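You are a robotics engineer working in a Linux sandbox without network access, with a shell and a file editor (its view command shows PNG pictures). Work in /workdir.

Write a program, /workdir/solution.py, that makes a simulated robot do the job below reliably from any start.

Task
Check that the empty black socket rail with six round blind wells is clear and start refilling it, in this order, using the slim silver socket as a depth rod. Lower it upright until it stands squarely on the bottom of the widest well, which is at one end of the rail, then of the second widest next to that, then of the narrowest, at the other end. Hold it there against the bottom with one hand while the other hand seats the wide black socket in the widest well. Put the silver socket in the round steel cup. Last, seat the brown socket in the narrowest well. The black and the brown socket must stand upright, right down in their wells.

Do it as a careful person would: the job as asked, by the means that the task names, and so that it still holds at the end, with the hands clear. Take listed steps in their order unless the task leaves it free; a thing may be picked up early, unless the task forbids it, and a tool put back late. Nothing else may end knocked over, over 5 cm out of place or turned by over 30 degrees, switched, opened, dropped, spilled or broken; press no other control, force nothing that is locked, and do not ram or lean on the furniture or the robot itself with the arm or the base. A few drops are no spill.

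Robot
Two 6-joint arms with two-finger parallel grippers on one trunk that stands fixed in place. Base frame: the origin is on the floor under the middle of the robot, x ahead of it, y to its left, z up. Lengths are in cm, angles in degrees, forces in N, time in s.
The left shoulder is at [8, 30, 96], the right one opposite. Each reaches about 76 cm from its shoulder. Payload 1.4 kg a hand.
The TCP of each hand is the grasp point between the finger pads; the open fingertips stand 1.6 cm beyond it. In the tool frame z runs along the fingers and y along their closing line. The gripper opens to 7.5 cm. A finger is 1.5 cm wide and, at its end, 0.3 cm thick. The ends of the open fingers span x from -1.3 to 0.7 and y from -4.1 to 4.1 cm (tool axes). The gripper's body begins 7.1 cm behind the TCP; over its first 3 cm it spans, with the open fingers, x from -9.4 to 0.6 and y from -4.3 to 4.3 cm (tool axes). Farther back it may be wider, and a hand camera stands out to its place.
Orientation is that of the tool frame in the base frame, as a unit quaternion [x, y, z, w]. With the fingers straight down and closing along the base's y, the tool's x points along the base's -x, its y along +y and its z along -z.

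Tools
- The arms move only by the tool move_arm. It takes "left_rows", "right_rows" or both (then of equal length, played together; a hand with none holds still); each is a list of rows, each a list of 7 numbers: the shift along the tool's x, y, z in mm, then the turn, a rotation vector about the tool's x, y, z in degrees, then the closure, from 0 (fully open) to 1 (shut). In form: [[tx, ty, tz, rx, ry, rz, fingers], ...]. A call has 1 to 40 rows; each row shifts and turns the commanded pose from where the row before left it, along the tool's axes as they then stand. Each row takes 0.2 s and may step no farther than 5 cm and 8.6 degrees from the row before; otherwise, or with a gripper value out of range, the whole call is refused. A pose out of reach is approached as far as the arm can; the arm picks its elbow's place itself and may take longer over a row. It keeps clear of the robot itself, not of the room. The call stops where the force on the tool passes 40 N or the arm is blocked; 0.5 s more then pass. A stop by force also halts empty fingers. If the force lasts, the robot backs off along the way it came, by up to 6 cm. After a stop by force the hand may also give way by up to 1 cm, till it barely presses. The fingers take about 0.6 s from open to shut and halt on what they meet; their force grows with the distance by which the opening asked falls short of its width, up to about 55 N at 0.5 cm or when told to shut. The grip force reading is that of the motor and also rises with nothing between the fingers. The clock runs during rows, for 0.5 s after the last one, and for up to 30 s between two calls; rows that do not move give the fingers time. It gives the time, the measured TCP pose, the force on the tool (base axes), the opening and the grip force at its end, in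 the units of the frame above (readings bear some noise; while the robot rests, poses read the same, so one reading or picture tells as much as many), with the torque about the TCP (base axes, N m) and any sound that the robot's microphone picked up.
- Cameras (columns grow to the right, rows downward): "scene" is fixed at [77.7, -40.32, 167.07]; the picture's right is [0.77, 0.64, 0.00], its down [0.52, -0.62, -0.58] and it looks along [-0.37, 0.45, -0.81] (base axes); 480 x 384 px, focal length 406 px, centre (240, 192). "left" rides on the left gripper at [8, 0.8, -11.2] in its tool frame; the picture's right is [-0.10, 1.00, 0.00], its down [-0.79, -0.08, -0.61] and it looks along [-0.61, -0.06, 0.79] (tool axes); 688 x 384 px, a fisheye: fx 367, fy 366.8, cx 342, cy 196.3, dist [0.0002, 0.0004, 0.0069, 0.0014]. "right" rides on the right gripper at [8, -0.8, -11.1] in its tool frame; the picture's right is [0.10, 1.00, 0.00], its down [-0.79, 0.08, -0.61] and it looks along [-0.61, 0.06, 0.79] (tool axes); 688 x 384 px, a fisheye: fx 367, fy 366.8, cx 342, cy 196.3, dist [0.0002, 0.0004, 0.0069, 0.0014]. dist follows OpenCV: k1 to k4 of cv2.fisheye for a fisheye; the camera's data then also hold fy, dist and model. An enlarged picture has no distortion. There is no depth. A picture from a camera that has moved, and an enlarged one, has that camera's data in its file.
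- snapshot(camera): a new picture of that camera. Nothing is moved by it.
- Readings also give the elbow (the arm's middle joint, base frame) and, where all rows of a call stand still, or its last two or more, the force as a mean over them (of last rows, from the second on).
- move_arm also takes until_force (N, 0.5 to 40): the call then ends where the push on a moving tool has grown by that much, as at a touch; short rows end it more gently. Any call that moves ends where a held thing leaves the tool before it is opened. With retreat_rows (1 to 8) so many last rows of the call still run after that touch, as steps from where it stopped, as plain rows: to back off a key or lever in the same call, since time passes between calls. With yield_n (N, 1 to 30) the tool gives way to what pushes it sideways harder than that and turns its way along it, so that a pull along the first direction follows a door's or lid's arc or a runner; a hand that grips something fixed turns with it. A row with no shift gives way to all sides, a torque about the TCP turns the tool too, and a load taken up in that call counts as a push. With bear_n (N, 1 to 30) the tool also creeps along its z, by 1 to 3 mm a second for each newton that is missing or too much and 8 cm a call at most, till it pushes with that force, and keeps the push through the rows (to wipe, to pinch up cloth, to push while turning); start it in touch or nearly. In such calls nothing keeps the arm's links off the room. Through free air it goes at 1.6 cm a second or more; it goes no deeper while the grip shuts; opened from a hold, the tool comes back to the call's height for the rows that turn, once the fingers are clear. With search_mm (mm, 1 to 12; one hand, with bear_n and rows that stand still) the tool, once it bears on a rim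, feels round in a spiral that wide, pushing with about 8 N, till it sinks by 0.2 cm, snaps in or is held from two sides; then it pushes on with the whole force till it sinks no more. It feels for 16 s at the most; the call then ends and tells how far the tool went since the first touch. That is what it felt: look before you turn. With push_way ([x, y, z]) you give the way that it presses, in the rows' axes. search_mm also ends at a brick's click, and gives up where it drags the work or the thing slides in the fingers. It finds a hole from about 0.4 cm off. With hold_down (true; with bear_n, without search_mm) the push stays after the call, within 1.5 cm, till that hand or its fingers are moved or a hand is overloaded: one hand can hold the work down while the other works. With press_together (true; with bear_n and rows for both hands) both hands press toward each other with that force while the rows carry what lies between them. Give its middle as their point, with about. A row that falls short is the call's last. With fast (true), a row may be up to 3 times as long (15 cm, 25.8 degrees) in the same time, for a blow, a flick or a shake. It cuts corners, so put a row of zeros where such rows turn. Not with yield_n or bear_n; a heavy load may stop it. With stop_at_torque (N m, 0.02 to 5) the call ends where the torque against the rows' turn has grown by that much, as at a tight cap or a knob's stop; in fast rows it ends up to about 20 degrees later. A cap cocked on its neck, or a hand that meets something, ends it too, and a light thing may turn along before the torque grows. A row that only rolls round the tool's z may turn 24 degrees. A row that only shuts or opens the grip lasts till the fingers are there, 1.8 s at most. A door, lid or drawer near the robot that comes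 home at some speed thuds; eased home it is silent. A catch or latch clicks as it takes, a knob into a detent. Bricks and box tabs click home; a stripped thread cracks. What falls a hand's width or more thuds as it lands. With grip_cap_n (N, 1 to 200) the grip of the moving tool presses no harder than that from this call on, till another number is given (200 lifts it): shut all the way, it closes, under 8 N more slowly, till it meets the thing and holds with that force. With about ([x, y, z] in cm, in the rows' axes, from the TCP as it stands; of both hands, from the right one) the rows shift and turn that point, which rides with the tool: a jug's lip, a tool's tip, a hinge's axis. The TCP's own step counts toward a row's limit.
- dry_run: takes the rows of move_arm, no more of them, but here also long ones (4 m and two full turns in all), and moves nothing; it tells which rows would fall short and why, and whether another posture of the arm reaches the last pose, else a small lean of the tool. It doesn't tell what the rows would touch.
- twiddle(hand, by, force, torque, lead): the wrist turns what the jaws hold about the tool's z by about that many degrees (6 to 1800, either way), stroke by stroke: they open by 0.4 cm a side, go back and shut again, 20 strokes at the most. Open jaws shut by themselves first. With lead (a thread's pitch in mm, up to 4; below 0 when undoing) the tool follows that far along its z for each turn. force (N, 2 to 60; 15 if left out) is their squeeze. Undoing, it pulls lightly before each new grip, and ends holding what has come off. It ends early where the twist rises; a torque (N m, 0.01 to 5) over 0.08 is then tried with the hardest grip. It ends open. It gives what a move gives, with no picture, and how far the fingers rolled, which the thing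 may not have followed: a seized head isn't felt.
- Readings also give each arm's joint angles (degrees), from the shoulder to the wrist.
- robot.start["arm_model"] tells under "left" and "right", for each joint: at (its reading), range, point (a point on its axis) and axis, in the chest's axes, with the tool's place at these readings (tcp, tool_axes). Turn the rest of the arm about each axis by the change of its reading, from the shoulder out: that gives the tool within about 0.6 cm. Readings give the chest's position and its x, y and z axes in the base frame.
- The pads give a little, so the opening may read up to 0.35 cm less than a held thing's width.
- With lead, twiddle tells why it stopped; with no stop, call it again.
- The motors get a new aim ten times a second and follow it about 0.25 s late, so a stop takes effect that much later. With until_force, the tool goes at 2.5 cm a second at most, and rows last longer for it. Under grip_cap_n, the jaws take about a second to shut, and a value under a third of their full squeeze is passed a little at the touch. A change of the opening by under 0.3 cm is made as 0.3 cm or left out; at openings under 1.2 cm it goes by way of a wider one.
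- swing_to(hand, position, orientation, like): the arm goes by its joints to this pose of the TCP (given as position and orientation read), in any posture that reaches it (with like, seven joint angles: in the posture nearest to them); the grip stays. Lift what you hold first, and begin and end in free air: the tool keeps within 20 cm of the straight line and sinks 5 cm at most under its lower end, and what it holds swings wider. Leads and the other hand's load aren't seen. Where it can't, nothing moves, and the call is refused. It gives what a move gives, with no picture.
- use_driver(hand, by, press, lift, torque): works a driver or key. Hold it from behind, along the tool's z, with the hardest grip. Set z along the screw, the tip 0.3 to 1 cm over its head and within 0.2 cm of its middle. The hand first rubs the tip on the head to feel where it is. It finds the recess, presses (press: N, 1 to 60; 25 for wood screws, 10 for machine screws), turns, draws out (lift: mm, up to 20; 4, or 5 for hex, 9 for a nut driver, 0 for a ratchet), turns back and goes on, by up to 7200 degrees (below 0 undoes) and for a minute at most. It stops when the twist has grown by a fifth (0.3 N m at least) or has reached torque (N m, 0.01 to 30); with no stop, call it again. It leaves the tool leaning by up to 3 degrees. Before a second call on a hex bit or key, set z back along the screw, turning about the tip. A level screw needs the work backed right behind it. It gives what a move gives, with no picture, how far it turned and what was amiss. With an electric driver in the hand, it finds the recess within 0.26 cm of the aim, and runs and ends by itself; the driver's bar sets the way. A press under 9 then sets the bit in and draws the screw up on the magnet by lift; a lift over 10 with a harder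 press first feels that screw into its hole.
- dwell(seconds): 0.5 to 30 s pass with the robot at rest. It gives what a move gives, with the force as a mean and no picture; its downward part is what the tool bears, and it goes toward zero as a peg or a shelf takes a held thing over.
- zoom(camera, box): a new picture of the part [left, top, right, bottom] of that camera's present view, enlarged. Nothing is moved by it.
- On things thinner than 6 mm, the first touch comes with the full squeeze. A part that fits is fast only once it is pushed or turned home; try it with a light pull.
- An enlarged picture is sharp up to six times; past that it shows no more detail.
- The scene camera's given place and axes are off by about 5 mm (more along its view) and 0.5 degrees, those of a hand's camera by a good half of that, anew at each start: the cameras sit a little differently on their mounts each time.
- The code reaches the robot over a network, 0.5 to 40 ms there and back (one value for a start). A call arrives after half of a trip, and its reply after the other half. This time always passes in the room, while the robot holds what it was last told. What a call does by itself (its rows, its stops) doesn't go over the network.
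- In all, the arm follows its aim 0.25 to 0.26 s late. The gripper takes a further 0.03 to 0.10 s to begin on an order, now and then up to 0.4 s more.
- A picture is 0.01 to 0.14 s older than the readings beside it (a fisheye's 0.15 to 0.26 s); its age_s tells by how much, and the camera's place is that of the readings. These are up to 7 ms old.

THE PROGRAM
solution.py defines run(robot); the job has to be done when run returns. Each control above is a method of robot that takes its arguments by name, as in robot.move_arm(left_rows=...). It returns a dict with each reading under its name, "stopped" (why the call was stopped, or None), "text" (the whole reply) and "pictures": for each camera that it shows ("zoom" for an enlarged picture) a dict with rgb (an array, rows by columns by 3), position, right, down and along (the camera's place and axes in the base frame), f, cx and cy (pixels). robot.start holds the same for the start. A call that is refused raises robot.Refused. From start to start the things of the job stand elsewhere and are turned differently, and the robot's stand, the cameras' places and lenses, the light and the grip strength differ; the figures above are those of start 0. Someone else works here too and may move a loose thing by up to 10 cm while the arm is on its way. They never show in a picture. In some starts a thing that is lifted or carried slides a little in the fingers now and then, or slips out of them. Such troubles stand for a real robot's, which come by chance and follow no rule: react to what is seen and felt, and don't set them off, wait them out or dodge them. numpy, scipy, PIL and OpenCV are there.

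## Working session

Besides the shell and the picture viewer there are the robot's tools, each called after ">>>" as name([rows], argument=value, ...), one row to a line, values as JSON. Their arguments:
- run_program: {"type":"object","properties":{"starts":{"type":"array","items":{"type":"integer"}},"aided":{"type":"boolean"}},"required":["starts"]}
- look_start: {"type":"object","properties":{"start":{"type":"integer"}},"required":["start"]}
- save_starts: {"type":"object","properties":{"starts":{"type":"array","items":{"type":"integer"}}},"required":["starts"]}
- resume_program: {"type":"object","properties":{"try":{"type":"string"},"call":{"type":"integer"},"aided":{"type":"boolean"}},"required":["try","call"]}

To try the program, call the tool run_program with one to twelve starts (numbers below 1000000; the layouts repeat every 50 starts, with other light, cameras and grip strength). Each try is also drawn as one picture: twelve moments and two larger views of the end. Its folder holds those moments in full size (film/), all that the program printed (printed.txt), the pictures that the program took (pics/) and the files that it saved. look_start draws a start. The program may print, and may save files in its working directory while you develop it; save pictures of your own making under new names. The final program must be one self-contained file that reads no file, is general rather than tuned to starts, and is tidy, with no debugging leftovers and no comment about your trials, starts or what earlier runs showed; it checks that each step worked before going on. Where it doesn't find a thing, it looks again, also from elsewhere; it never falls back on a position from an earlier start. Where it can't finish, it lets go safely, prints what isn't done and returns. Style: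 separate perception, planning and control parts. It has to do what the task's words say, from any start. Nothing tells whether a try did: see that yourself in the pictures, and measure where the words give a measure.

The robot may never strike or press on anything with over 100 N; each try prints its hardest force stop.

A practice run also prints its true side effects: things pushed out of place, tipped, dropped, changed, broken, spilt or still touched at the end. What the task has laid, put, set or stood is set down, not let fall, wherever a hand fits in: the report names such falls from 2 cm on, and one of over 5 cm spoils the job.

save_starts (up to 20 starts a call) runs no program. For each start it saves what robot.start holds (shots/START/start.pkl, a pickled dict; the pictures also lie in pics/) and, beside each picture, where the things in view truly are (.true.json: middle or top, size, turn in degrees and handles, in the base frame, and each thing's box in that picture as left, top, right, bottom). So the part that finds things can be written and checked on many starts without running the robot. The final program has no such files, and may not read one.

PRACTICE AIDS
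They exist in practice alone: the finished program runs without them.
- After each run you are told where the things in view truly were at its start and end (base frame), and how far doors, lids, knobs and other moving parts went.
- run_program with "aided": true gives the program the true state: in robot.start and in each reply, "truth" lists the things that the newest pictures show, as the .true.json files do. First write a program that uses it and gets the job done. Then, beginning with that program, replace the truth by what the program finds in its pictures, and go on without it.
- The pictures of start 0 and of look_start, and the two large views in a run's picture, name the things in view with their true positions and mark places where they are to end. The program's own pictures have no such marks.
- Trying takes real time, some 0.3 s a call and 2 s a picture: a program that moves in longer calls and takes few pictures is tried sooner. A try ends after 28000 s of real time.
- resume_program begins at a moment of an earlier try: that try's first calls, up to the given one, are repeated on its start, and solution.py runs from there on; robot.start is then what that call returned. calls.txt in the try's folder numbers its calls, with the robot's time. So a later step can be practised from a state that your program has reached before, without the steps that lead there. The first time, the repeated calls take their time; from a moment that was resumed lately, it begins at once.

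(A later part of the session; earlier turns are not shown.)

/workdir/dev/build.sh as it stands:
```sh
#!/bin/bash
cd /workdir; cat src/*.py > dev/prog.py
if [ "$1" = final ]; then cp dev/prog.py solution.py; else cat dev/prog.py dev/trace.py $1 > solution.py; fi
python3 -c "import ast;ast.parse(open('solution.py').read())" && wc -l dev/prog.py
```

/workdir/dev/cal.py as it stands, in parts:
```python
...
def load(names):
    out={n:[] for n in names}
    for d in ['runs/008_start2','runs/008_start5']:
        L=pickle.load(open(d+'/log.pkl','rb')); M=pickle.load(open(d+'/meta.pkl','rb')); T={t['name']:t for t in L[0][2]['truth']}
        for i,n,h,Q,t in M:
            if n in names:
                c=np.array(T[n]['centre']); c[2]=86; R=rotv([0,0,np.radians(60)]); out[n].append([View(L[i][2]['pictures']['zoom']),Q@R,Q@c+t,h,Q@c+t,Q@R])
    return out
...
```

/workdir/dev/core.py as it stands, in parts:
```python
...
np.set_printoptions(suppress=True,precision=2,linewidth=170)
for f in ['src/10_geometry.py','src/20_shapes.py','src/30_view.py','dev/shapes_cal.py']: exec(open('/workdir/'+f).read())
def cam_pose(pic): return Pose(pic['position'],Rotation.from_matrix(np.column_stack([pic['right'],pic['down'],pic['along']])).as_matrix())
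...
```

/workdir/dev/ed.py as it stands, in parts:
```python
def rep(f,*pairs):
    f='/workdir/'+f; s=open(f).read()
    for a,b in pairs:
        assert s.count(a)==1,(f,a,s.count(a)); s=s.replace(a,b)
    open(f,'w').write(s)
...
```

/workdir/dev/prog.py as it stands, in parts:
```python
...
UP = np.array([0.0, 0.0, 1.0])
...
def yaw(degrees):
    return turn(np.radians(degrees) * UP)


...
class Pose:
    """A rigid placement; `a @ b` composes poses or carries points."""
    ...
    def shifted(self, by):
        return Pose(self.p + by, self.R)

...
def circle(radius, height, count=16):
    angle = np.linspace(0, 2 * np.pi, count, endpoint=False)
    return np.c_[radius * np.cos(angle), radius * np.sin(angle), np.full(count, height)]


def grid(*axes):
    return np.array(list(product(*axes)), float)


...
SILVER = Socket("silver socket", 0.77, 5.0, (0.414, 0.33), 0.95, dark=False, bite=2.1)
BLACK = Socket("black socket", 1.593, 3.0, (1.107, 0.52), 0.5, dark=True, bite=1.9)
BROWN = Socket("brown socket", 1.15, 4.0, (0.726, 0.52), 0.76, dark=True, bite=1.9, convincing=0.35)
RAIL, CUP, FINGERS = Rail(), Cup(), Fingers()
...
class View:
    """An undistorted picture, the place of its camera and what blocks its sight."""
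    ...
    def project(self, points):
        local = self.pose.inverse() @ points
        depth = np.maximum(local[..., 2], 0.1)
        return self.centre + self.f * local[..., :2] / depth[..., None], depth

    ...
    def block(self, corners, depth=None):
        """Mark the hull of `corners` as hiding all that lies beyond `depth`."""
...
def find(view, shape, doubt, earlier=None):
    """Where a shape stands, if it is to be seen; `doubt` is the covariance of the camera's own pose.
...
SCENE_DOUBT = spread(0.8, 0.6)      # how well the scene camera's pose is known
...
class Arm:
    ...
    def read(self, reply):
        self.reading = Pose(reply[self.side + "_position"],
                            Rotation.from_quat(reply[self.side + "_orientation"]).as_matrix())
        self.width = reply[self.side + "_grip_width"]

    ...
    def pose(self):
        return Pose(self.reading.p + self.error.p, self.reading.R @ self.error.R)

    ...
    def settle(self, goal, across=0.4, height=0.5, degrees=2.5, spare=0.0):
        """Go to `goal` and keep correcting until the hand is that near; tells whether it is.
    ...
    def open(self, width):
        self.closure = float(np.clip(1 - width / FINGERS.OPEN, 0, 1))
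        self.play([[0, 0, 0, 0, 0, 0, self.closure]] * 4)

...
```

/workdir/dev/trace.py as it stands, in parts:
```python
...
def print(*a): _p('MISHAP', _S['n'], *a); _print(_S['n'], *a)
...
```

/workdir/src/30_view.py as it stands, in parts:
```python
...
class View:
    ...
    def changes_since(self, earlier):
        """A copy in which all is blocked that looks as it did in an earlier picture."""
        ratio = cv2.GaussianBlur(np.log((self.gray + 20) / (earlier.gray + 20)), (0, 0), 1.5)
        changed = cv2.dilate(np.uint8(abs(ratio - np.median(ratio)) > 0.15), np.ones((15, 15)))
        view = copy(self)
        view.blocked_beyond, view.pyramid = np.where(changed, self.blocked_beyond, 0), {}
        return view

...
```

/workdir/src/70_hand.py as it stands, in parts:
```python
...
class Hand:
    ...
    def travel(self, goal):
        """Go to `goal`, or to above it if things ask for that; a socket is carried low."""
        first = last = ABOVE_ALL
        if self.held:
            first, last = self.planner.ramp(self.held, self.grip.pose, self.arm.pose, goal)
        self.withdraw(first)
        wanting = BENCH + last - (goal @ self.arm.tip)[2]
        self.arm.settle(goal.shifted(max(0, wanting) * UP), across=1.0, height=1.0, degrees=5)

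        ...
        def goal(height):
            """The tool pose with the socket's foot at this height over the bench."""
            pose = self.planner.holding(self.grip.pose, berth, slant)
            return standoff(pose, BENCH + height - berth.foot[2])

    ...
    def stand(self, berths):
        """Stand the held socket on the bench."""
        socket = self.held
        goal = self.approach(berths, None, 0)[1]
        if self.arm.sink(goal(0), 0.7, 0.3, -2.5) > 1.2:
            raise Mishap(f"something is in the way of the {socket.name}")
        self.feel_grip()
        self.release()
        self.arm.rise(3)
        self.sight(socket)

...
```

```bash
cd /workdir; cat dev/trace.py | head -120; grep -nE "TOPPLED|RESULT|MISHAP|put |find|FIND" runs/032_start234/trace.txt | cut -c1-170 | head -60
```

```text
# ---------------- development tracing (not part of the final program) ----------------
import pickle as _pk, traceback as _tb
np.set_printoptions(suppress=True, precision=2, linewidth=200)
_N = {'silver socket': 'deep socket', 'black socket': 'impact socket', 'brown socket': 'wrench socket', 'socket rail': 'socket rail', 'steel cup': 'steel parts cup'}
_S = dict(n=0, truth={}, fits=[], moves=[], out=[], t=0)
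def _p(*a): _S['out'].append(' '.join(str(x) for x in a))
class _Rob:
    def __init__(s, r): s._r = r; s.start = r.start; s.Refused = r.Refused; s._t(r.start)
    def _t(s, o):
        for t in o.get('truth') or []: _S['truth'][t['name']] = t
    def __getattr__(s, name):
        def f(**kw):
            o = getattr(s._r, name)(**kw); _S['n'] += 1; s._t(o); _S['t'] = o.get('time', _S['t'])
            if name != 'zoom': _S['moves'].append((_S['n'], name, kw, {k: v for k, v in o.items() if k not in ('pictures', 'text', 'truth')}))
            if o.get('stopped') or 'thud' in o.get('text', ''): _p('  !!', _S['n'], o.get('stopped'), o['text'][-200:] if 'thud' in o['text'] else '')
            return o
        return f
def _true(shape):
    t = _S['truth'].get(_N[shape.name])
    return (np.array(t['centre']), t['tilt']) if t else (np.full(3, np.nan), -1)
def _rel(s):
    tr = _S['truth'].get('socket rail')
    if not tr: return None
    return Pose(np.array(tr['centre']) - 1.1 * UP, yaw(tr['yaw'] + 180)).inverse() @ _true(s)[0] - s.height / 2 * UP
_loc = locate
def locate(view, shape, belief, radius, floor=-np.inf):
    m = _loc(view, shape, belief, radius, floor); _S['m'] = m; _S.setdefault('ms', []).append(m); _S['v'] = view; _S['b'] = (belief, radius, floor); return m
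def _keep(kind, hand, shape, pose):
    v = _S['v']; b, r, fl = _S['b']
    _S['fits'].append(dict(n=_S['n'], kind=kind, side=hand.side, shape=getattr(shape, 'name', 'fingers'), cam=(v.pose.p, v.pose.R), f=v.f, c=v.centre + .5, jpg=cv2.imencode('.png', v.rgb)[1],
        blocked=cv2.imencode('.png', np.clip(v.blocked_beyond * 4, 0, 255).astype(np.uint8))[1], belief=(b.pose.p, b.pose.R, b.cov, b.pivot), radius=r, floor=fl, pose=(pose.p, pose.R), truth=dict(_S['truth'])))
def _wrap(cls, name, after=None, before=None):
    g = getattr(cls, name)
    def f(self, *a, **k):
        pre = before(self, *a, **k) if before else None
        r = 'EXC'
        try: r = g(self, *a, **k); return r
        finally:
            if after: after(self, pre, r, *a, **k)
    setattr(cls, name, f)
def _sight(h, pre, r, shape, *a):
    m = _S['m']; _keep('sight', h, shape, m.pose); d = h.arm.pose
    _p(f'  {_S["n"]:3d} sight {h.side[0]} {shape.name[:6]} sc {m.score:.2f} sh {m.share:.2f} ppc {_S["v"].pixels_per_cm(m.pose.p):3.0f} tipz {(d @ h.arm.tip)[2]:.2f} d', d.p - pre.p, np.degrees(turn_vector(d.R @ pre.R.T)).round(1), 'err', d.p - h.arm.reading.p, np.degrees(turn_vector(h.arm.error.R)).round(1), 'FAIL' if r == 'EXC' else '')
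_wrap(Hand, 'sight', _sight, lambda h, *a: h.arm.pose)
def _grip(h, pre, r, *a, **k):
    if r == 'EXC': return
    a_, b_ = _S['ms'][-2:]; g = h.grip.pose; s = h.arm.pose @ g; _keep('grip', h, h.held, s); c, t = _true(h.held); e = s @ (h.held.height / 2 * UP) - c
    if RAIL in h.world.places:
        rel = h.world.places[RAIL]; tr = _S['truth']['socket rail']; Tr = Pose(np.array(tr['centre']) - 1.1 * UP, yaw(tr['yaw'] + 180)); e = Tr @ rel.inverse() @ s @ (h.held.height / 2 * UP) - c
    o = h.arm.reach.outward(s.p); e = np.array([e @ o, e @ np.cross(UP, o), e[2]])
    _p(f'  {_S["n"]:3d} grip  {h.side[0]} {h.held.name[:6]} sc {a_.score:.2f}/{b_.score:.2f} mer {a_.merit:.2f}/{b_.merit:.2f} sh {a_.share:.2f} w {h.arm.width} foot', g.p, 'd', g.p - pre.p, f'{degrees_between(g.axis, pre.axis):.1f} lean {s.lean:.1f} true {t} est-true', e)
_wrap(Hand, 'check_grip', _grip, lambda h, *a, **k: h.grip.pose)
_wrap(HandCamera, 'check_mount', lambda c, pre, r: (_keep('mount', c, FINGERS, _S['m'].pose), _p('  mount', c.side, f'{_S["m"].score:.2f}', _S['m'].pose.p)))
_wrap(Arm, 'settle', lambda a, pre, r, goal, *x, **k: _p(f'  {_S["n"]:3d} settle {a.side[0]} {_S["n"] - pre} calls {r}', a.miss(goal)[0], f'{np.degrees(np.linalg.norm(a.miss(goal)[1])):.1f}') if r is not True or _S['n'] - pre > 3 else 0, lambda *a, **k: _S['n'])
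_wrap(Arm, 'sink', lambda a, pre, r, goal, *x: _p(f'  {_S["n"]:3d} sink {a.side[0]} {_S["n"] - pre} calls load',a.load[:3],'miss', a.miss(goal)[0], f'{np.degrees(np.linalg.norm(a.miss(goal)[1])):.1f}'), lambda *a, **k: _S['n'])
_wrap(Planner, 'shunt', lambda p, pre, r, *a: (_S.update(quiet=0), _p('  shunt', None if r is None or r == 'EXC' else (r[0].p, r[1].p, f'turn {r[0].gap(r[1])[1]:.0f} tilt {degrees_between(r[0].axis, -UP):.0f}'))), lambda *a: _S.update(quiet=1))
_wrap(Planner, 'grasp', lambda p, pre, r, s, *a: _S.get('quiet') or _p('  plan', s.name, a[0].p, r if r == 'EXC' or r[1] is None else f'cost {r[0]:.2f} tilt {degrees_between(r[1].axis, -UP):.0f} slant {np.degrees(np.arctan2(*r[1].axis[1::-1])) - p.reach.bearing(r[1].p):.0f} bite {86 + s.height - (r[1] @ FINGERTIP)[2]:.1f}'))
for _m in ('pick', 'sound', 'seat', 'stand', 'put_in_cup', 'let_down'):
    def _end(h, pre, r, *a, _m=_m, **k):
        s = h.held or pre or SILVER
        if _S['truth'] and r != 'EXC': h.arm.robot.zoom(camera='scene', box=[0, 0, 480, 384])
        _p(f'{_S["n"]:3d} END {_m} {h.side} t={_S["t"]}', s.name, *_true(s), 'rel', _rel(s), 'silver', _rel(SILVER), _true(SILVER)[1], 'EXC' if r == 'EXC' else '')
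    _wrap(Hand, _m, _end, lambda h, *a, **k: h.held)
def _seat(h, pre, r, well, s):
    if r == 'EXC': return
    m, k = _S['ms'][-2:]; _keep('seat', h, s, m.pose); _p(f'  {_S["n"]:3d} seat? {s.name} sc {m.score:.2f}/{k.score:.2f} sh {m.share:.2f} lean {m.pose.lean:.1f}', m.pose.p - h.world.bottom(well), [bool(x) for x in r])
_wrap(Hand, 'look_into', _seat)
_wrap(Planner, 'ramp', lambda h, pre, r, *g: _p(f'  {_S["n"]:3d} ramp', np.array(r)))
_print = print
def print(*a): _p('MISHAP', _S['n'], *a); _print(_S['n'], *a)
_fnd = find
def find(view, shape, *a, **k):
    _S['ms'] = []; r = _fnd(view, shape, *a, **k); ms = sorted(_S['ms'], key=lambda m: -m.merit)
    other = [m for m in ms if np.linalg.norm(m.pose.p - ms[0].pose.p) > 2.5 or (shape is RAIL and m.pose.gap(ms[0].pose)[1] > 30)]
    _p(f'  {_S["n"]:3d} find', shape.name, (r @ (getattr(shape, 'height', 0) / 2 * UP), r.axis) if r else None, 'true', *_true(shape), _S['truth'].get(_N[shape.name], {}).get('yaw'), f'sc {ms[0].score:.2f} sh {ms[0].share:.2f}' if ms else '', f'next {other[0].score:.2f}' if other else '')
    if _S.get('lastv') is not view: _S['lastv'] = view; _S['fits'].append(dict(n=_S['n'], kind='survey', cam=(view.pose.p, view.pose.R), f=view.f, c=view.centre + .5, jpg=cv2.imencode('.png', view.rgb)[1], truth=dict(_S['truth'])))
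    return r
_run = run
def run(robot):
    try: _run(_Rob(robot))
    except Exception: _p(_tb.format_exc()); print(_tb.format_exc()[-300:])
    open('trace.txt', 'w').write('\n'.join(_S['out']) + '\n'); _pk.dump(dict(fits=_S['fits'], moves=_S['moves']), open('trace.pkl', 'wb'))
3:   18 find socket rail (array([59.01, -0.04, 86.  ]), array([-0.,  0.,  1.])) true [58.   0.  87.1] 0 -120.0 sc 0.95 sh 1.00 next 0.65
4:   18 find steel cup (array([ 61.55, -34.07,  86.  ]), array([-0.,  0.,  1.])) true [ 61.1 -34.1  88.5] 0 -85.0 sc 0.68 sh 1.00 next 0.37
5:   18 find black socket (array([50.29, 19.89, 87.5 ]), array([ 0., -0.,  1.])) true [49.  19.8 87.5] 0 159.0 sc 0.90 sh 1.00 next 0.20
6:   18 find brown socket None true [41.4 -2.9 88. ] 0 76.0 sc 0.32 sh 0.91 next 0.28
7:   18 find silver socket None true [40.5  5.9 88.5] 0 160.0 sc 0.25 sh 1.00 next 0.23
8:   21 find brown socket (array([42.36, -3.29, 88.  ]), array([-0.,  0.,  1.])) true [41.4 -2.9 88. ] 0 76.0 sc 0.71 sh 0.75 next 0.45
9:   23 find silver socket (array([41.25,  5.56, 88.5 ]), array([ 0., -0.,  1.])) true [40.5  5.9 88.5] 0 160.0 sc 0.79 sh 1.00 next 0.40
20:TOPPLED silver socket {'name': 'deep socket', 'centre': [43.7, 5.5, 86.7], 'size': [1.5, 1.5, 5.0], 'yaw': 88.0, 'tilt': 90, 'foot_top_z': [85.8, 87.7]}
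21:   60 find socket rail (array([59.01, -0.04, 86.  ]), array([-0.,  0.,  1.])) true [58.   0.  87.1] 0 -120.0 sc 0.95 sh 1.00 next 0.65
22:   60 find steel cup (array([ 61.56, -34.07,  86.  ]), array([-0.,  0.,  1.])) true [ 61.1 -34.1  88.5] 0 -85.0 sc 0.69 sh 1.00 next 0.38
23:   60 find black socket None true [49.  19.8 87.5] 0 159.0 sc 0.31 sh 1.00 next 0.31
24:   60 find brown socket None true [41.4 -2.9 88. ] 0 76.0 sc 0.30 sh 1.00 next 0.31
25:   60 find silver socket (array([53.13, 35.8 , 86.77]), array([ 0.89, -0.46,  0.  ])) true [43.7  5.5 86.7] 90 88.0 sc 0.65 sh 1.00 next 0.64
30:MISHAP 63 recover: the silver socket is not where it was
31:   76 find socket rail (array([59.01, -0.04, 86.  ]), array([-0.,  0.,  1.])) true [58.   0.  87.1] 0 -120.0 sc 0.95 sh 1.00 next 0.65
32:   76 find steel cup (array([ 61.55, -34.07,  86.  ]), array([-0.,  0.,  1.])) true [ 61.1 -34.1  88.5] 0 -85.0 sc 0.69 sh 1.00 next 0.38
33:   76 find black socket (array([50.29, 19.89, 87.5 ]), array([-0., -0.,  1.])) true [49.  19.8 87.5] 0 159.0 sc 0.89 sh 1.00 next 0.20
34:   76 find brown socket None true [41.4 -2.9 88. ] 0 76.0 sc 0.33 sh 1.00 next 0.31
35:   76 find silver socket None true [43.7  5.5 86.7] 90 88.0 sc 0.49 sh 0.75 next 0.40
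36:   79 find silver socket None true [43.7  5.5 86.7] 90 88.0 sc 0.44 sh 1.00 next 0.44
37:   82 find silver socket None true [43.7  5.5 86.7] 90 88.0 sc 0.31 sh 1.00 next 0.53
39:MISHAP 85 recover: the left hand can't get where it should
40:RESULT silver socket [43.7  5.5 86.7] 90
41:MISHAP 88 RESULT silver socket [43.7  5.5 86.7] 90
53:TOPPLED brown socket {'name': 'wrench socket', 'centre': [41.7, -0.9, 87.1], 'size': [2.3, 2.2, 4.0], 'yaw': 172.0, 'tilt': 90, 'foot_top_z': [85.7, 88.5]}
55:MISHAP 120 recover: the right hand can't get where it should
57:MISHAP 124 recover: the right hand can't get where it should
58:RESULT brown socket [41.7 -0.9 87.1] 90
59:MISHAP 130 RESULT brown socket [41.7 -0.9 87.1] 90
70:TOPPLED black socket {'name': 'impact socket', 'centre': [46.2, 21.1, 87.5], 'size': [3.2, 3.0, 3.0], 'yaw': -58.0, 'tilt': 90, 'foot_top_z': [85.3, 89.7]}
71:  173 find socket rail (array([59.01, -0.04, 86.  ]), array([-0.,  0.,  1.])) true [58.   0.  87.1] 0 -120.0 sc 0.95 sh 1.00 next 0.66
72:  173 find steel cup (array([ 61.55, -34.07,  86.  ]), array([-0.,  0.,  1.])) true [ 61.1 -34.1  88.5] 0 -85.0 sc 0.69 sh 1.00 next 0.20
73:  173 find black socket None true [46.2 21.1 87.5] 90 -58.0 sc 0.42 sh 1.00 next 0.39
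74:  173 find brown socket None true [41.7 -0.9 87.1] 90 172.0 sc 0.31 sh 1.00 next 0.31
75:  173 find silver socket None true [43.7  5.5 86.7] 90 88.0 sc 0.32 sh 1.00 next 0.26
76:  176 find black socket (array([47.73, 21.26, 87.59]), array([-0.85, -0.53,  0.  ])) true [46.2 21.1 87.5] 90 -58.0 sc 0.67 sh 1.00 next 0.66
90:  224 find socket rail (array([59.01, -0.04, 86.  ]), array([-0.,  0.,  1.])) true [58.   0.  87.1] 0 -120.0 sc 0.96 sh 1.00 next 0.65
91:  224 find steel cup (array([ 61.55, -34.07,  86.  ]), array([-0.,  0.,  1.])) true [ 61.1 -34.1  88.5] 0 -85.0 sc 0.68 sh 1.00 next 0.36
92:  224 find black socket (array([47.49, 18.59, 87.59]), array([-0.52, -0.85,  0.  ])) true [46.3 18.6 87.5] 90 -31.0 sc 0.74 sh 1.00 next 0.71
93:  224 find brown socket None true [41.7 -0.9 87.1] 90 172.0 sc 0.29 sh 1.00 next 0.31
94:  224 find silver socket None true [43.7  5.5 86.7] 90 88.0 sc 0.31 sh 1.00 next 0.29
112:  279 find socket rail (array([59.01, -0.04, 86.  ]), array([-0.,  0.,  1.])) true [58.   0.  87.1] 0 -120.0 sc 0.95 sh 1.00 next 0.65
113:  279 find steel cup (array([ 61.55, -34.07,  86.  ]), array([-0.,  0.,  1.])) true [ 61.1 -34.1  88.5] 0 -85.0 sc 0.68 sh 1.00 next 0.35
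114:  279 find black socket (array([54.49, 19.61, 87.5 ]), array([ 0., -0.,  1.])) true [53.2 19.6 87.5] 0 42.0 sc 0.85 sh 1.00 next 0.68
115:  279 find brown socket None true [41.7 -0.9 87.1] 90 172.0 sc 0.30 sh 1.00 next 0.30
116:  279 find silver socket None true [43.7  5.5 86.7] 90 88.0 sc 0.31 sh 1.00 next 0.27
117:RESULT black socket [53.2 19.6 87.5] 0
118:MISHAP 280 RESULT black socket [53.2 19.6 87.5] 0
```

```bash
cd /workdir; cat > /tmp/sv.py <<'E'
import pickle,sys,cv2,numpy as np
d=pickle.load(open(sys.argv[1]+'/trace.pkl','rb'))
ims=[]
for n in map(int,sys.argv[2:]):
    f=[f for f in d['fits'] if f['n']==n and f['kind']=='survey'][0]
    im=cv2.imdecode(f['jpg'],1)[...,::-1]
    ims.append(cv2.resize(im,(720,int(720*im.shape[0]/im.shape[1])),interpolation=cv2.INTER_AREA))
h=max(i.shape[0] for i in ims)
ims=[np.pad(i,((0,h-i.shape[0]),(0,0),(0,0))) for i in ims]
if len(ims)%2: ims.append(ims[0]*0)
cv2.imwrite('/tmp/sv.png',np.vstack([np.hstack(ims[i:i+2]) for i in range(0,len(ims),2)]))
E
python3 /tmp/sv.py runs/032_start234 18 60 76 79
```

```text
(no output)
```

View /tmp/sv.png

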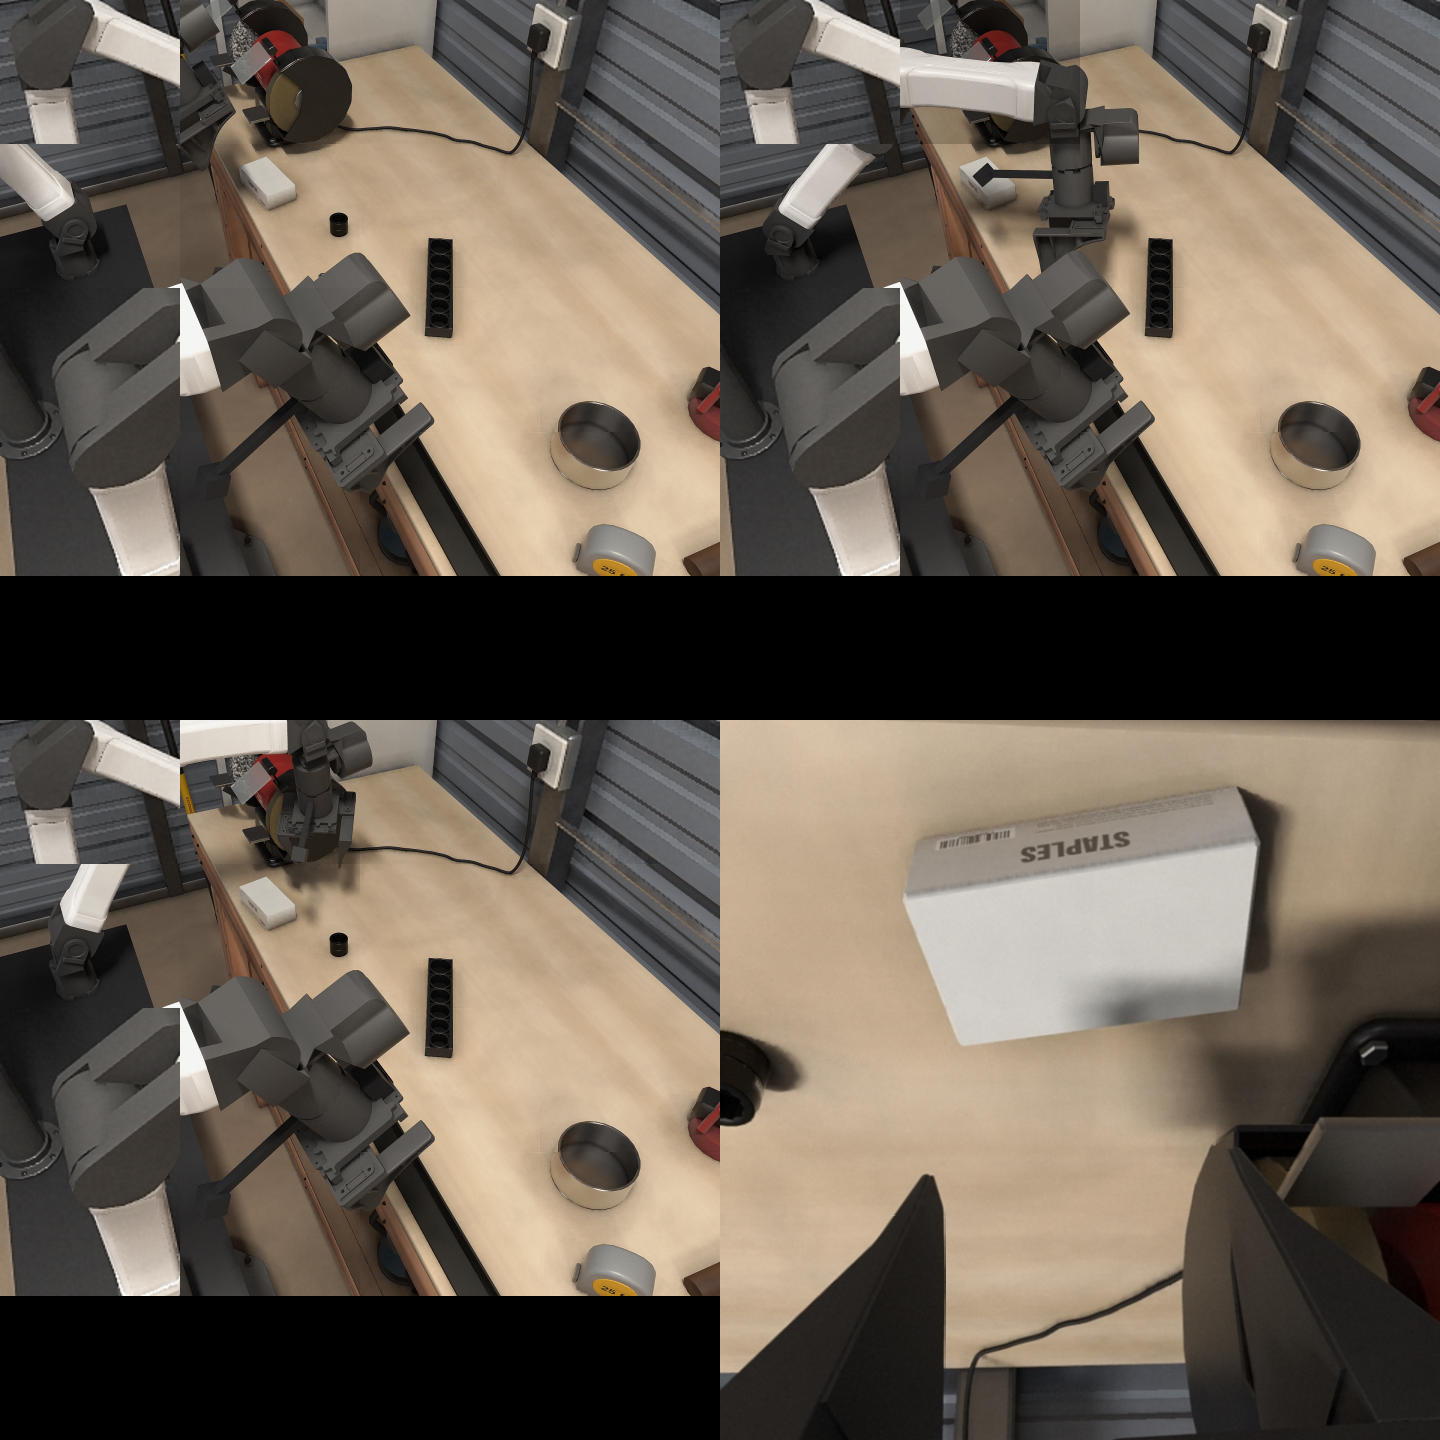

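```bash
cd /workdir; cat > dev/t_fallen.py <<'E'
import pickle,sys,glob,cv2,numpy as np,os
exec(open('dev/prog.py').read())
np.set_printoptions(suppress=True, precision=1)
N={SILVER:'deep socket',BLACK:'impact socket',BROWN:'wrench socket'}
def mk(f): return View(dict(rgb=cv2.imdecode(f['jpg'],1),f=f['f'],cx=f['c'][0],cy=f['c'][1]),Pose(*f['cam']))
for r in sorted(sum([glob.glob(a) for a in sys.argv[1:]],[])):
    if not os.path.exists(r+'/trace.pkl'): continue
    fs=[f for f in pickle.load(open(r+'/trace.pkl','rb'))['fits'] if f['kind']=='survey']
    first=mk(fs[0])
    for f in fs[1:]:
        for s,n in N.items():
            t=f['truth'].get(n)
            if not t or t['tilt']<60 or t['centre'][2]<80: continue
            v=mk(f)
            if v.pose.p[2]<150: continue
            tr=f['truth']['socket rail']; v.block(Pose(np.array(tr['centre'])-1.1*UP+(.7,0,0),yaw(tr['yaw']))@RAIL.corners,0)
            p=find(v,s,SCENE_DOUBT,first)
            e=None if p is None else np.linalg.norm(p@(s.height/2*UP)-t['centre'])
            print(r[5:],f['n'],s.name[:6],t['centre'],'-' if p is None else f'err {e:.1f} lying {p.lying}','FALSE' if e and e>2.5 else '',flush=True)
E
dev/build.sh >/dev/null; cp dev/prog.py /tmp/prog_before.py; ls -d runs/02[2-9]* runs/03* | wc -l; grep -l "TOPPLED\|shunt" runs/*/trace.txt; time python3 dev/t_fallen.py 'runs/032*' 'runs/031_start201' 'runs/030_start178' > /tmp/f_before.txt; grep -c . /tmp/f_before.txt; grep -c err /tmp/f_before.txt; grep FALSE /tmp/f_before.txt
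```

```text
105
runs/022_start0/trace.txt
runs/022_start2/trace.txt
runs/022_start3/trace.txt
runs/023_start0/trace.txt
runs/023_start12/trace.txt
runs/023_start3/trace.txt
runs/023_start9/trace.txt
runs/025_start106/trace.txt
runs/025_start120/trace.txt
runs/030_start178/trace.txt
runs/031_start201/trace.txt
runs/032_start205/trace.txt
runs/032_start211/trace.txt
runs/032_start218/trace.txt
runs/032_start223/trace.txt
runs/032_start228/trace.txt
runs/032_start234/trace.txt
44
24
032_start218 262 brown  [43.0, -10.5, 87.1] err 32.5 lying False FALSE
032_start218 290 brown  [43.0, -10.5, 87.1] err 32.5 lying False FALSE
032_start223 155 brown  [45.8, -8.0, 87.1] err 6.0 lying True FALSE
032_start234 60 silver [43.7, 5.5, 86.7] err 31.7 lying True FALSE
032_start234 173 brown  [41.7, -0.9, 87.1] err 19.8 lying True FALSE
real	8m31.110s
user	8m30.336s
sys	0m1.285s
```

```bash
cd /workdir; cat /tmp/f_before.txt; cat > /tmp/sv2.py <<'E'
import pickle,sys,cv2,numpy as np
ims=[]
for a in sys.argv[1:]:
    r,n=a.split(':'); d=pickle.load(open('runs/'+r+'/trace.pkl','rb'))
    fs=[f for f in d['fits'] if f['kind']=='survey']
    f=[f for f in fs if f['n']==int(n)][0]
    im=cv2.imdecode(f['jpg'],1); e=cv2.imdecode(fs[0]['jpg'],1)
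    g=lambda x:x@np.float32([0,.3,.7])
    ratio=cv2.GaussianBlur(np.log((g(im)+20)/(g(e)+20)),(0,0),1.5)
    ch=cv2.dilate(np.uint8(abs(ratio-np.median(ratio))>.15),np.ones((15,15)))
    _,lab,st,_=cv2.connectedComponentsWithStats(ch)
    small=(st[:,4]<25000)[lab]
    im=np.ascontiguousarray(im[...,::-1])
    cv2.drawContours(im,cv2.findContours(ch,cv2.RETR_LIST,cv2.CHAIN_APPROX_NONE)[0],-1,(0,0,255),3)
    cv2.drawContours(im,cv2.findContours(np.uint8(small),cv2.RETR_LIST,cv2.CHAIN_APPROX_NONE)[0],-1,(0,255,0),3)
    ims.append(cv2.resize(im[200:1300,400:1700],(715,605),interpolation=cv2.INTER_AREA))
if len(ims)%2: ims.append(ims[0]*0)
cv2.imwrite('/tmp/sv.png',np.vstack([np.hstack(ims[i:i+2]) for i in range(0,len(ims),2)]))
E
python3 /tmp/sv2.py 032_start218:262 032_start223:155 032_start234:60 032_start234:173
```

```text
030_start178 224 black  [56.2, 10.9, 87.5] err 1.3 lying True 
030_start178 280 black  [52.6, 6.5, 87.5] err 1.3 lying True 
030_start178 324 black  [50.8, 6.7, 87.5] - 
030_start178 342 black  [50.8, 6.7, 87.5] - 
030_start178 358 black  [50.8, 6.7, 87.5] - 
030_start178 386 black  [50.8, 6.7, 87.5] err 1.3 lying True 
030_start178 427 black  [50.8, 6.7, 87.5] - 
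030_start178 458 black  [50.8, 6.7, 87.5] err 1.3 lying True 
031_start201 340 brown  [51.9, -16.5, 87.1] err 1.5 lying True 
031_start201 395 brown  [48.0, -6.7, 87.1] err 1.4 lying True 
032_start205 71 silver [44.4, -1.8, 86.7] err 0.6 lying True 
032_start205 125 silver [46.8, 8.6, 86.7] err 0.5 lying True 
032_start205 239 brown  [58.2, -20.0, 87.1] err 1.0 lying True 
032_start205 294 brown  [46.7, -12.6, 87.1] err 0.9 lying True 
032_start211 122 brown  [48.8, -21.6, 87.1] - 
032_start211 197 brown  [49.1, -13.3, 87.1] err 0.7 lying True 
032_start218 66 silver [43.3, 6.8, 86.7] err 0.6 lying True 
032_start218 119 silver [44.7, 4.3, 86.7] err 0.6 lying True 
032_start218 262 brown  [43.0, -10.5, 87.1] err 32.5 lying False FALSE
032_start218 290 brown  [43.0, -10.5, 87.1] err 32.5 lying False FALSE
032_start218 320 brown  [43.0, -10.5, 87.1] - 
032_start218 351 brown  [43.0, -10.5, 87.1] - 
032_start218 383 brown  [43.0, -10.5, 87.1] - 
032_start218 414 brown  [43.0, -10.5, 87.1] - 
032_start218 444 brown  [43.0, -10.5, 87.1] - 
032_start223 62 silver [47.7, 0.5, 86.7] err 0.3 lying True 
032_start223 78 silver [47.7, 0.5, 86.7] err 0.3 lying True 
032_start223 103 silver [47.7, 0.5, 86.7] - 
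032_start223 155 silver [47.7, 0.5, 86.7] - 
032_start223 155 brown  [45.8, -8.0, 87.1] err 6.0 lying True FALSE
032_start228 59 silver [46.8, -12.6, 86.7] err 0.4 lying True 
032_start228 74 silver [46.8, -12.6, 86.7] err 0.4 lying True 
032_start228 131 silver [47.0, -12.4, 86.7] err 0.4 lying True 
032_start228 131 brown  [45.6, -16.5, 87.1] - 
032_start234 60 silver [43.7, 5.5, 86.7] err 31.7 lying True FALSE
032_start234 76 silver [43.7, 5.5, 86.7] - 
032_start234 173 silver [43.7, 5.5, 86.7] - 
032_start234 173 black  [46.2, 21.1, 87.5] - 
032_start234 173 brown  [41.7, -0.9, 87.1] err 19.8 lying True FALSE
032_start234 224 silver [43.7, 5.5, 86.7] - 
032_start234 224 black  [46.3, 18.6, 87.5] err 1.2 lying True 
032_start234 224 brown  [41.7, -0.9, 87.1] - 
032_start234 279 silver [43.7, 5.5, 86.7] - 
032_start234 279 brown  [41.7, -0.9, 87.1] - 
```

View /tmp/sv.png

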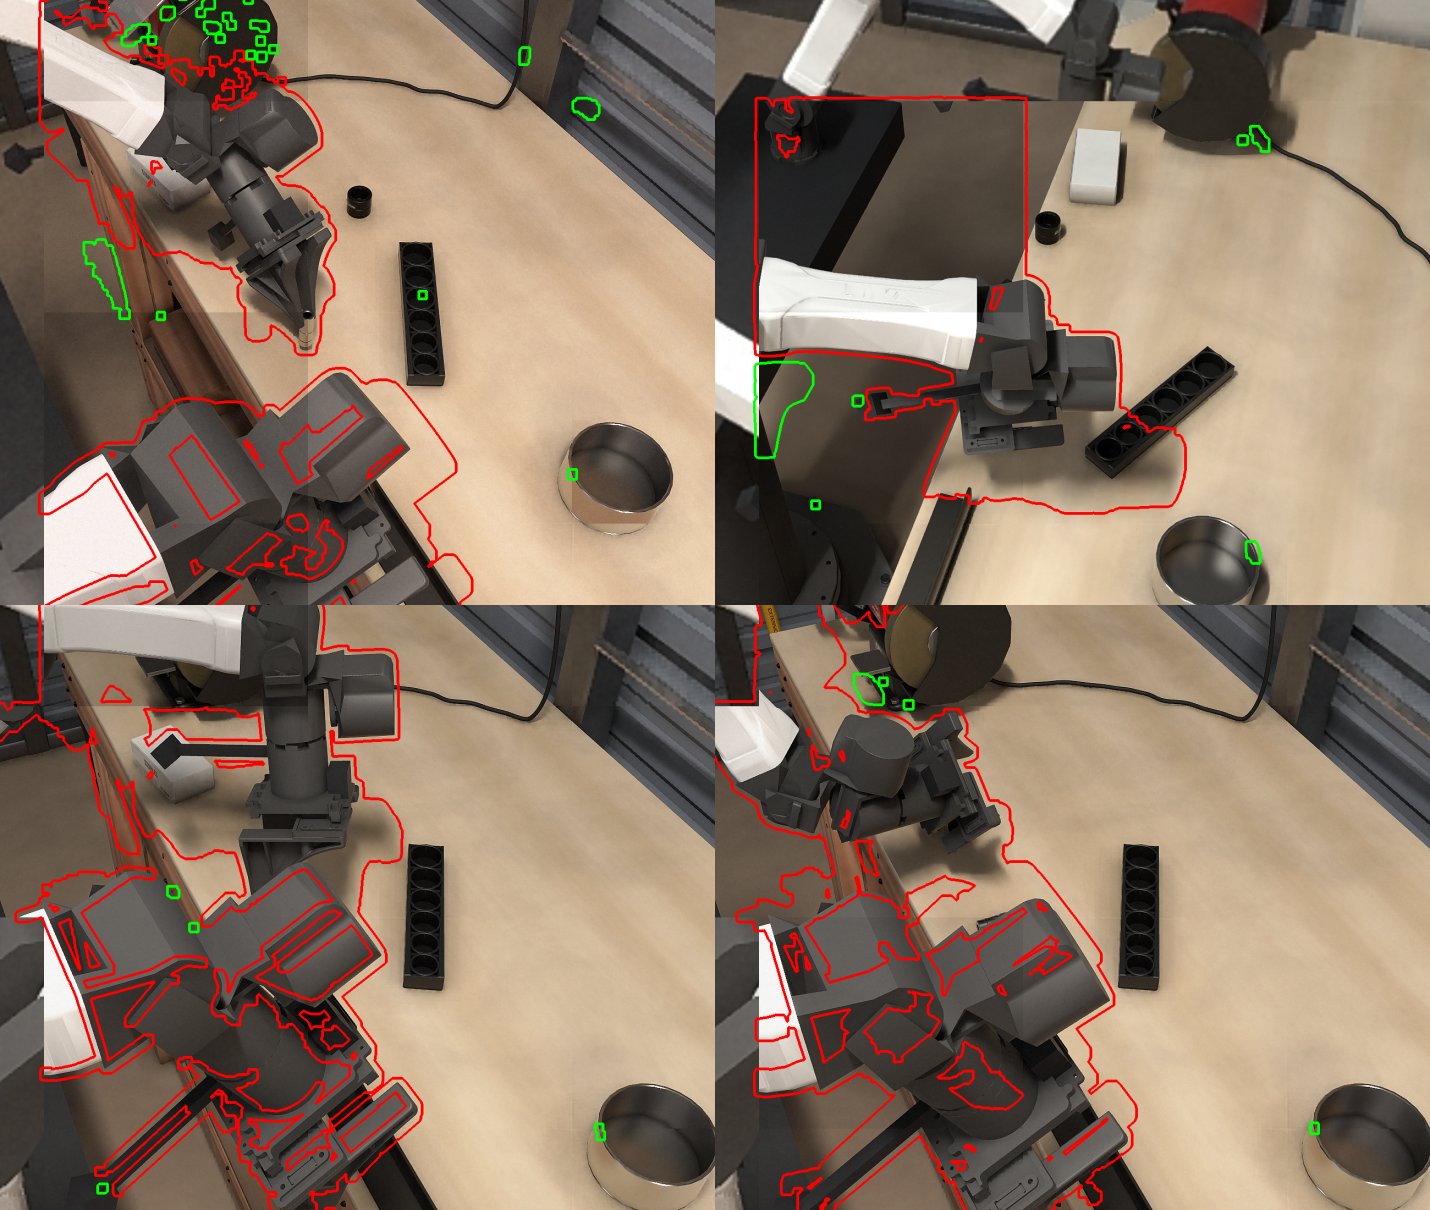

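```bash
cd /workdir; cp -r src /tmp/src_032; python3 - <<'E'
import sys; sys.path.insert(0,'dev')
from ed import rep
rep('src/30_view.py',
('''        """A copy in which all is blocked that looks as it did in an earlier picture."""
''','''        """A copy that shows only the patches, too small for an arm, that differ from an earlier picture."""
'''),
('''        view = copy(self)
        view.blocked_beyond, view.pyramid = np.where(changed, self.blocked_beyond, 0), {}
''','''        _, patches, boxes, _ = cv2.connectedComponentsWithStats(changed)
        small, view = boxes[:, cv2.CC_STAT_AREA] < (0.1 * self.f) ** 2, copy(self)
        view.blocked_beyond, view.pyramid = np.where(small[patches], self.blocked_beyond, 0), {}
'''))
rep('src/70_hand.py',
("self.arm.settle(goal.shifted(max(0, wanting) * UP), across=1.0, height=1.0, degrees=5)",
 "self.arm.settle(goal.shifted(max(0, wanting) * UP), across=1.0, height=1.0, degrees=5, spare=1.2)"),
("0.7, 0.3, -2.5) > 1.2:","0.7, 0.3, -2.5) > 2.0:"))
E
dev/build.sh; sed -i 's/if v.pose.p\[2\]<150: continue/if (v.pose.p[2]<150)!=bool(os.environ.get("HAND")): continue/; s/p=find(v,s,SCENE_DOUBT,first)/p=find(v,s,HAND_DOUBT if v.pose.p[2]<150 else SCENE_DOUBT,first); vis=v.sees(np.array([t["centre"]]))[0]/; s/if e and e>2.5 else ..,flush/if e and e>4 else "",vis,flush/' dev/t_fallen.py
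(HAND=1 python3 dev/t_fallen.py 'runs/032*' 'runs/031_start201' 'runs/030_start178' 'runs/025_start1[02][06]' 'runs/023*' > /tmp/f_hand.txt &) ; timeout 560 python3 dev/t_fallen.py 'runs/032*' 'runs/031_start201' 'runs/030_start178' > /tmp/f_after.txt; grep -c . /tmp/f_after.txt; grep -c err /tmp/f_after.txt; diff <(cut -d' ' -f1-9 /tmp/f_before.txt) <(cut -d' ' -f1-9 /tmp/f_after.txt) | grep '^[<>]' | head -80
```

```text
1617 dev/prog.py
44
8
< 030_start178 224 black  [56.2, 10.9, 87.5] err 1.3
< 030_start178 280 black  [52.6, 6.5, 87.5] err 1.3
> 030_start178 224 black  [56.2, 10.9, 87.5] - 
> 030_start178 280 black  [52.6, 6.5, 87.5] - 
< 030_start178 386 black  [50.8, 6.7, 87.5] err 1.3
> 030_start178 386 black  [50.8, 6.7, 87.5] - 
< 030_start178 458 black  [50.8, 6.7, 87.5] err 1.3
< 031_start201 340 brown  [51.9, -16.5, 87.1] err 1.5
> 030_start178 458 black  [50.8, 6.7, 87.5] - 
> 031_start201 340 brown  [51.9, -16.5, 87.1] - 
< 032_start205 71 silver [44.4, -1.8, 86.7] err 0.6 lying
> 032_start205 71 silver [44.4, -1.8, 86.7] -  True
< 032_start205 239 brown  [58.2, -20.0, 87.1] err 1.0
> 032_start205 239 brown  [58.2, -20.0, 87.1] - 
< 032_start211 197 brown  [49.1, -13.3, 87.1] err 0.7
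< 032_start218 66 silver [43.3, 6.8, 86.7] err 0.6 lying
> 032_start211 197 brown  [49.1, -13.3, 87.1] - 
> 032_start218 66 silver [43.3, 6.8, 86.7] -  True
< 032_start223 62 silver [47.7, 0.5, 86.7] err 0.3 lying
> 032_start223 62 silver [47.7, 0.5, 86.7] -  True
< 032_start223 103 silver [47.7, 0.5, 86.7] - 
< 032_start223 155 silver [47.7, 0.5, 86.7] - 
< 032_start223 155 brown  [45.8, -8.0, 87.1] err 6.0
< 032_start228 59 silver [46.8, -12.6, 86.7] err 0.4 lying
< 032_start228 74 silver [46.8, -12.6, 86.7] err 0.4 lying
< 032_start228 131 silver [47.0, -12.4, 86.7] err 0.4 lying
> 032_start223 103 silver [47.7, 0.5, 86.7] -  True
> 032_start223 155 silver [47.7, 0.5, 86.7] -  True
> 032_start223 155 brown  [45.8, -8.0, 87.1] - 
> 032_start228 59 silver [46.8, -12.6, 86.7] -  True
> 032_start228 74 silver [46.8, -12.6, 86.7] -  True
> 032_start228 131 silver [47.0, -12.4, 86.7] -  True
< 032_start234 60 silver [43.7, 5.5, 86.7] err 31.7 lying
< 032_start234 76 silver [43.7, 5.5, 86.7] - 
< 032_start234 173 silver [43.7, 5.5, 86.7] - 
> 032_start234 60 silver [43.7, 5.5, 86.7] -  True
> 032_start234 76 silver [43.7, 5.5, 86.7] -  True
> 032_start234 173 silver [43.7, 5.5, 86.7] -  True
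< 032_start234 173 brown  [41.7, -0.9, 87.1] err 19.8
< 032_start234 224 silver [43.7, 5.5, 86.7] - 
> 032_start234 173 brown  [41.7, -0.9, 87.1] - 
> 032_start234 224 silver [43.7, 5.5, 86.7] -  True
< 032_start234 279 silver [43.7, 5.5, 86.7] - 
> 032_start234 279 silver [43.7, 5.5, 86.7] -  True
```

```bash
cd /workdir; cat /tmp/f_hand.txt; cat > /tmp/sv3.py <<'E'
import pickle,sys,cv2,numpy as np
exec(open('dev/prog.py').read())
H=[np.vstack([grid((-1,.6),(-4,4),(1,)),grid((-10,1),(-5,5),(-7,-18))]), grid((-13,5),(-9,9),(-18,-31))]
def mk(f): return View(dict(rgb=cv2.imdecode(f['jpg'],1),f=f['f'],cx=f['c'][0],cy=f['c'][1]),Pose(*f['cam']))
ims=[]
for a in sys.argv[1:]:
    r,n=a.split(':'); d=pickle.load(open('runs/'+r+'/trace.pkl','rb'))
    f=[f for f in d['fits'] if f['kind']=='survey' and f['n']==int(n)][0]
    o=[m for m in d['moves'] if m[0]<=int(n)][-1][3]
    v=mk(f)
    for s in ('left','right'):
        P=Pose(o[s+'_position'],Rotation.from_quat(o[s+'_orientation']).as_matrix())
        for h in H: v.block(P@h,0)
    im=np.ascontiguousarray(v.rgb[...,::-1])
    cv2.drawContours(im,cv2.findContours(np.uint8(v.blocked_beyond==0),cv2.RETR_LIST,cv2.CHAIN_APPROX_NONE)[0],-1,(0,0,255),3)
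    for k,t in f['truth'].items():
        if 'socket' in k and t['tilt']>60: cv2.circle(im,tuple(map(int,v.project(np.array(t['centre']))[0])),30,(0,255,0),3)
    ims.append(cv2.resize(im[200:1300,400:1700],(520,440),interpolation=cv2.INTER_AREA))
while len(ims)%3: ims.append(ims[0]*0)
cv2.imwrite('/tmp/sv.png',np.vstack([np.hstack(ims[i:i+3]) for i in range(0,len(ims),3)]))
E
python3 /tmp/sv3.py 032_start223:155 032_start234:60 032_start234:173 030_start178:224 031_start201:340 032_start228:59
```

```text
023_start0 422 black  [49.7, 22.4, 87.5] err 0.7 lying True  True
023_start0 425 black  [49.7, 22.4, 87.5] err 0.5 lying True  True
023_start0 428 black  [49.7, 22.4, 87.5] err 0.6 lying True  True
023_start0 431 black  [49.7, 22.4, 87.5] err 0.2 lying True  True
023_start0 434 black  [49.7, 22.4, 87.5] err 0.1 lying True  True
023_start0 437 black  [49.7, 22.4, 87.5] -  False
023_start3 214 silver [44.3, 9.3, 86.7] -  False
023_start3 235 silver [44.3, 9.3, 86.7] err 0.3 lying True  True
023_start3 238 silver [44.3, 9.3, 86.7] err 0.3 lying True  True
023_start3 241 silver [44.3, 9.3, 86.7] err 0.4 lying True  True
023_start3 244 silver [44.3, 9.3, 86.7] err 0.3 lying True  True
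023_start3 247 silver [44.3, 9.3, 86.7] -  False
023_start3 250 silver [44.3, 9.3, 86.7] err 0.4 lying True  True
023_start3 289 silver [44.3, 9.3, 86.7] err 0.9 lying True  True
023_start3 292 silver [44.3, 9.3, 86.7] err 0.5 lying True  True
023_start3 295 silver [44.3, 9.3, 86.7] err 0.3 lying True  True
023_start3 298 silver [44.3, 9.3, 86.7] err 0.5 lying True  True
023_start3 301 silver [44.3, 9.3, 86.7] -  False
023_start3 304 silver [44.3, 9.3, 86.7] err 0.7 lying True  True
023_start3 343 silver [44.3, 9.3, 86.7] err 1.1 lying True  True
023_start3 358 silver [44.3, 9.3, 86.7] err 0.7 lying True  True
023_start3 361 silver [44.3, 9.3, 86.7] -  False
023_start3 364 silver [44.3, 9.3, 86.7] err 0.9 lying True  True
```

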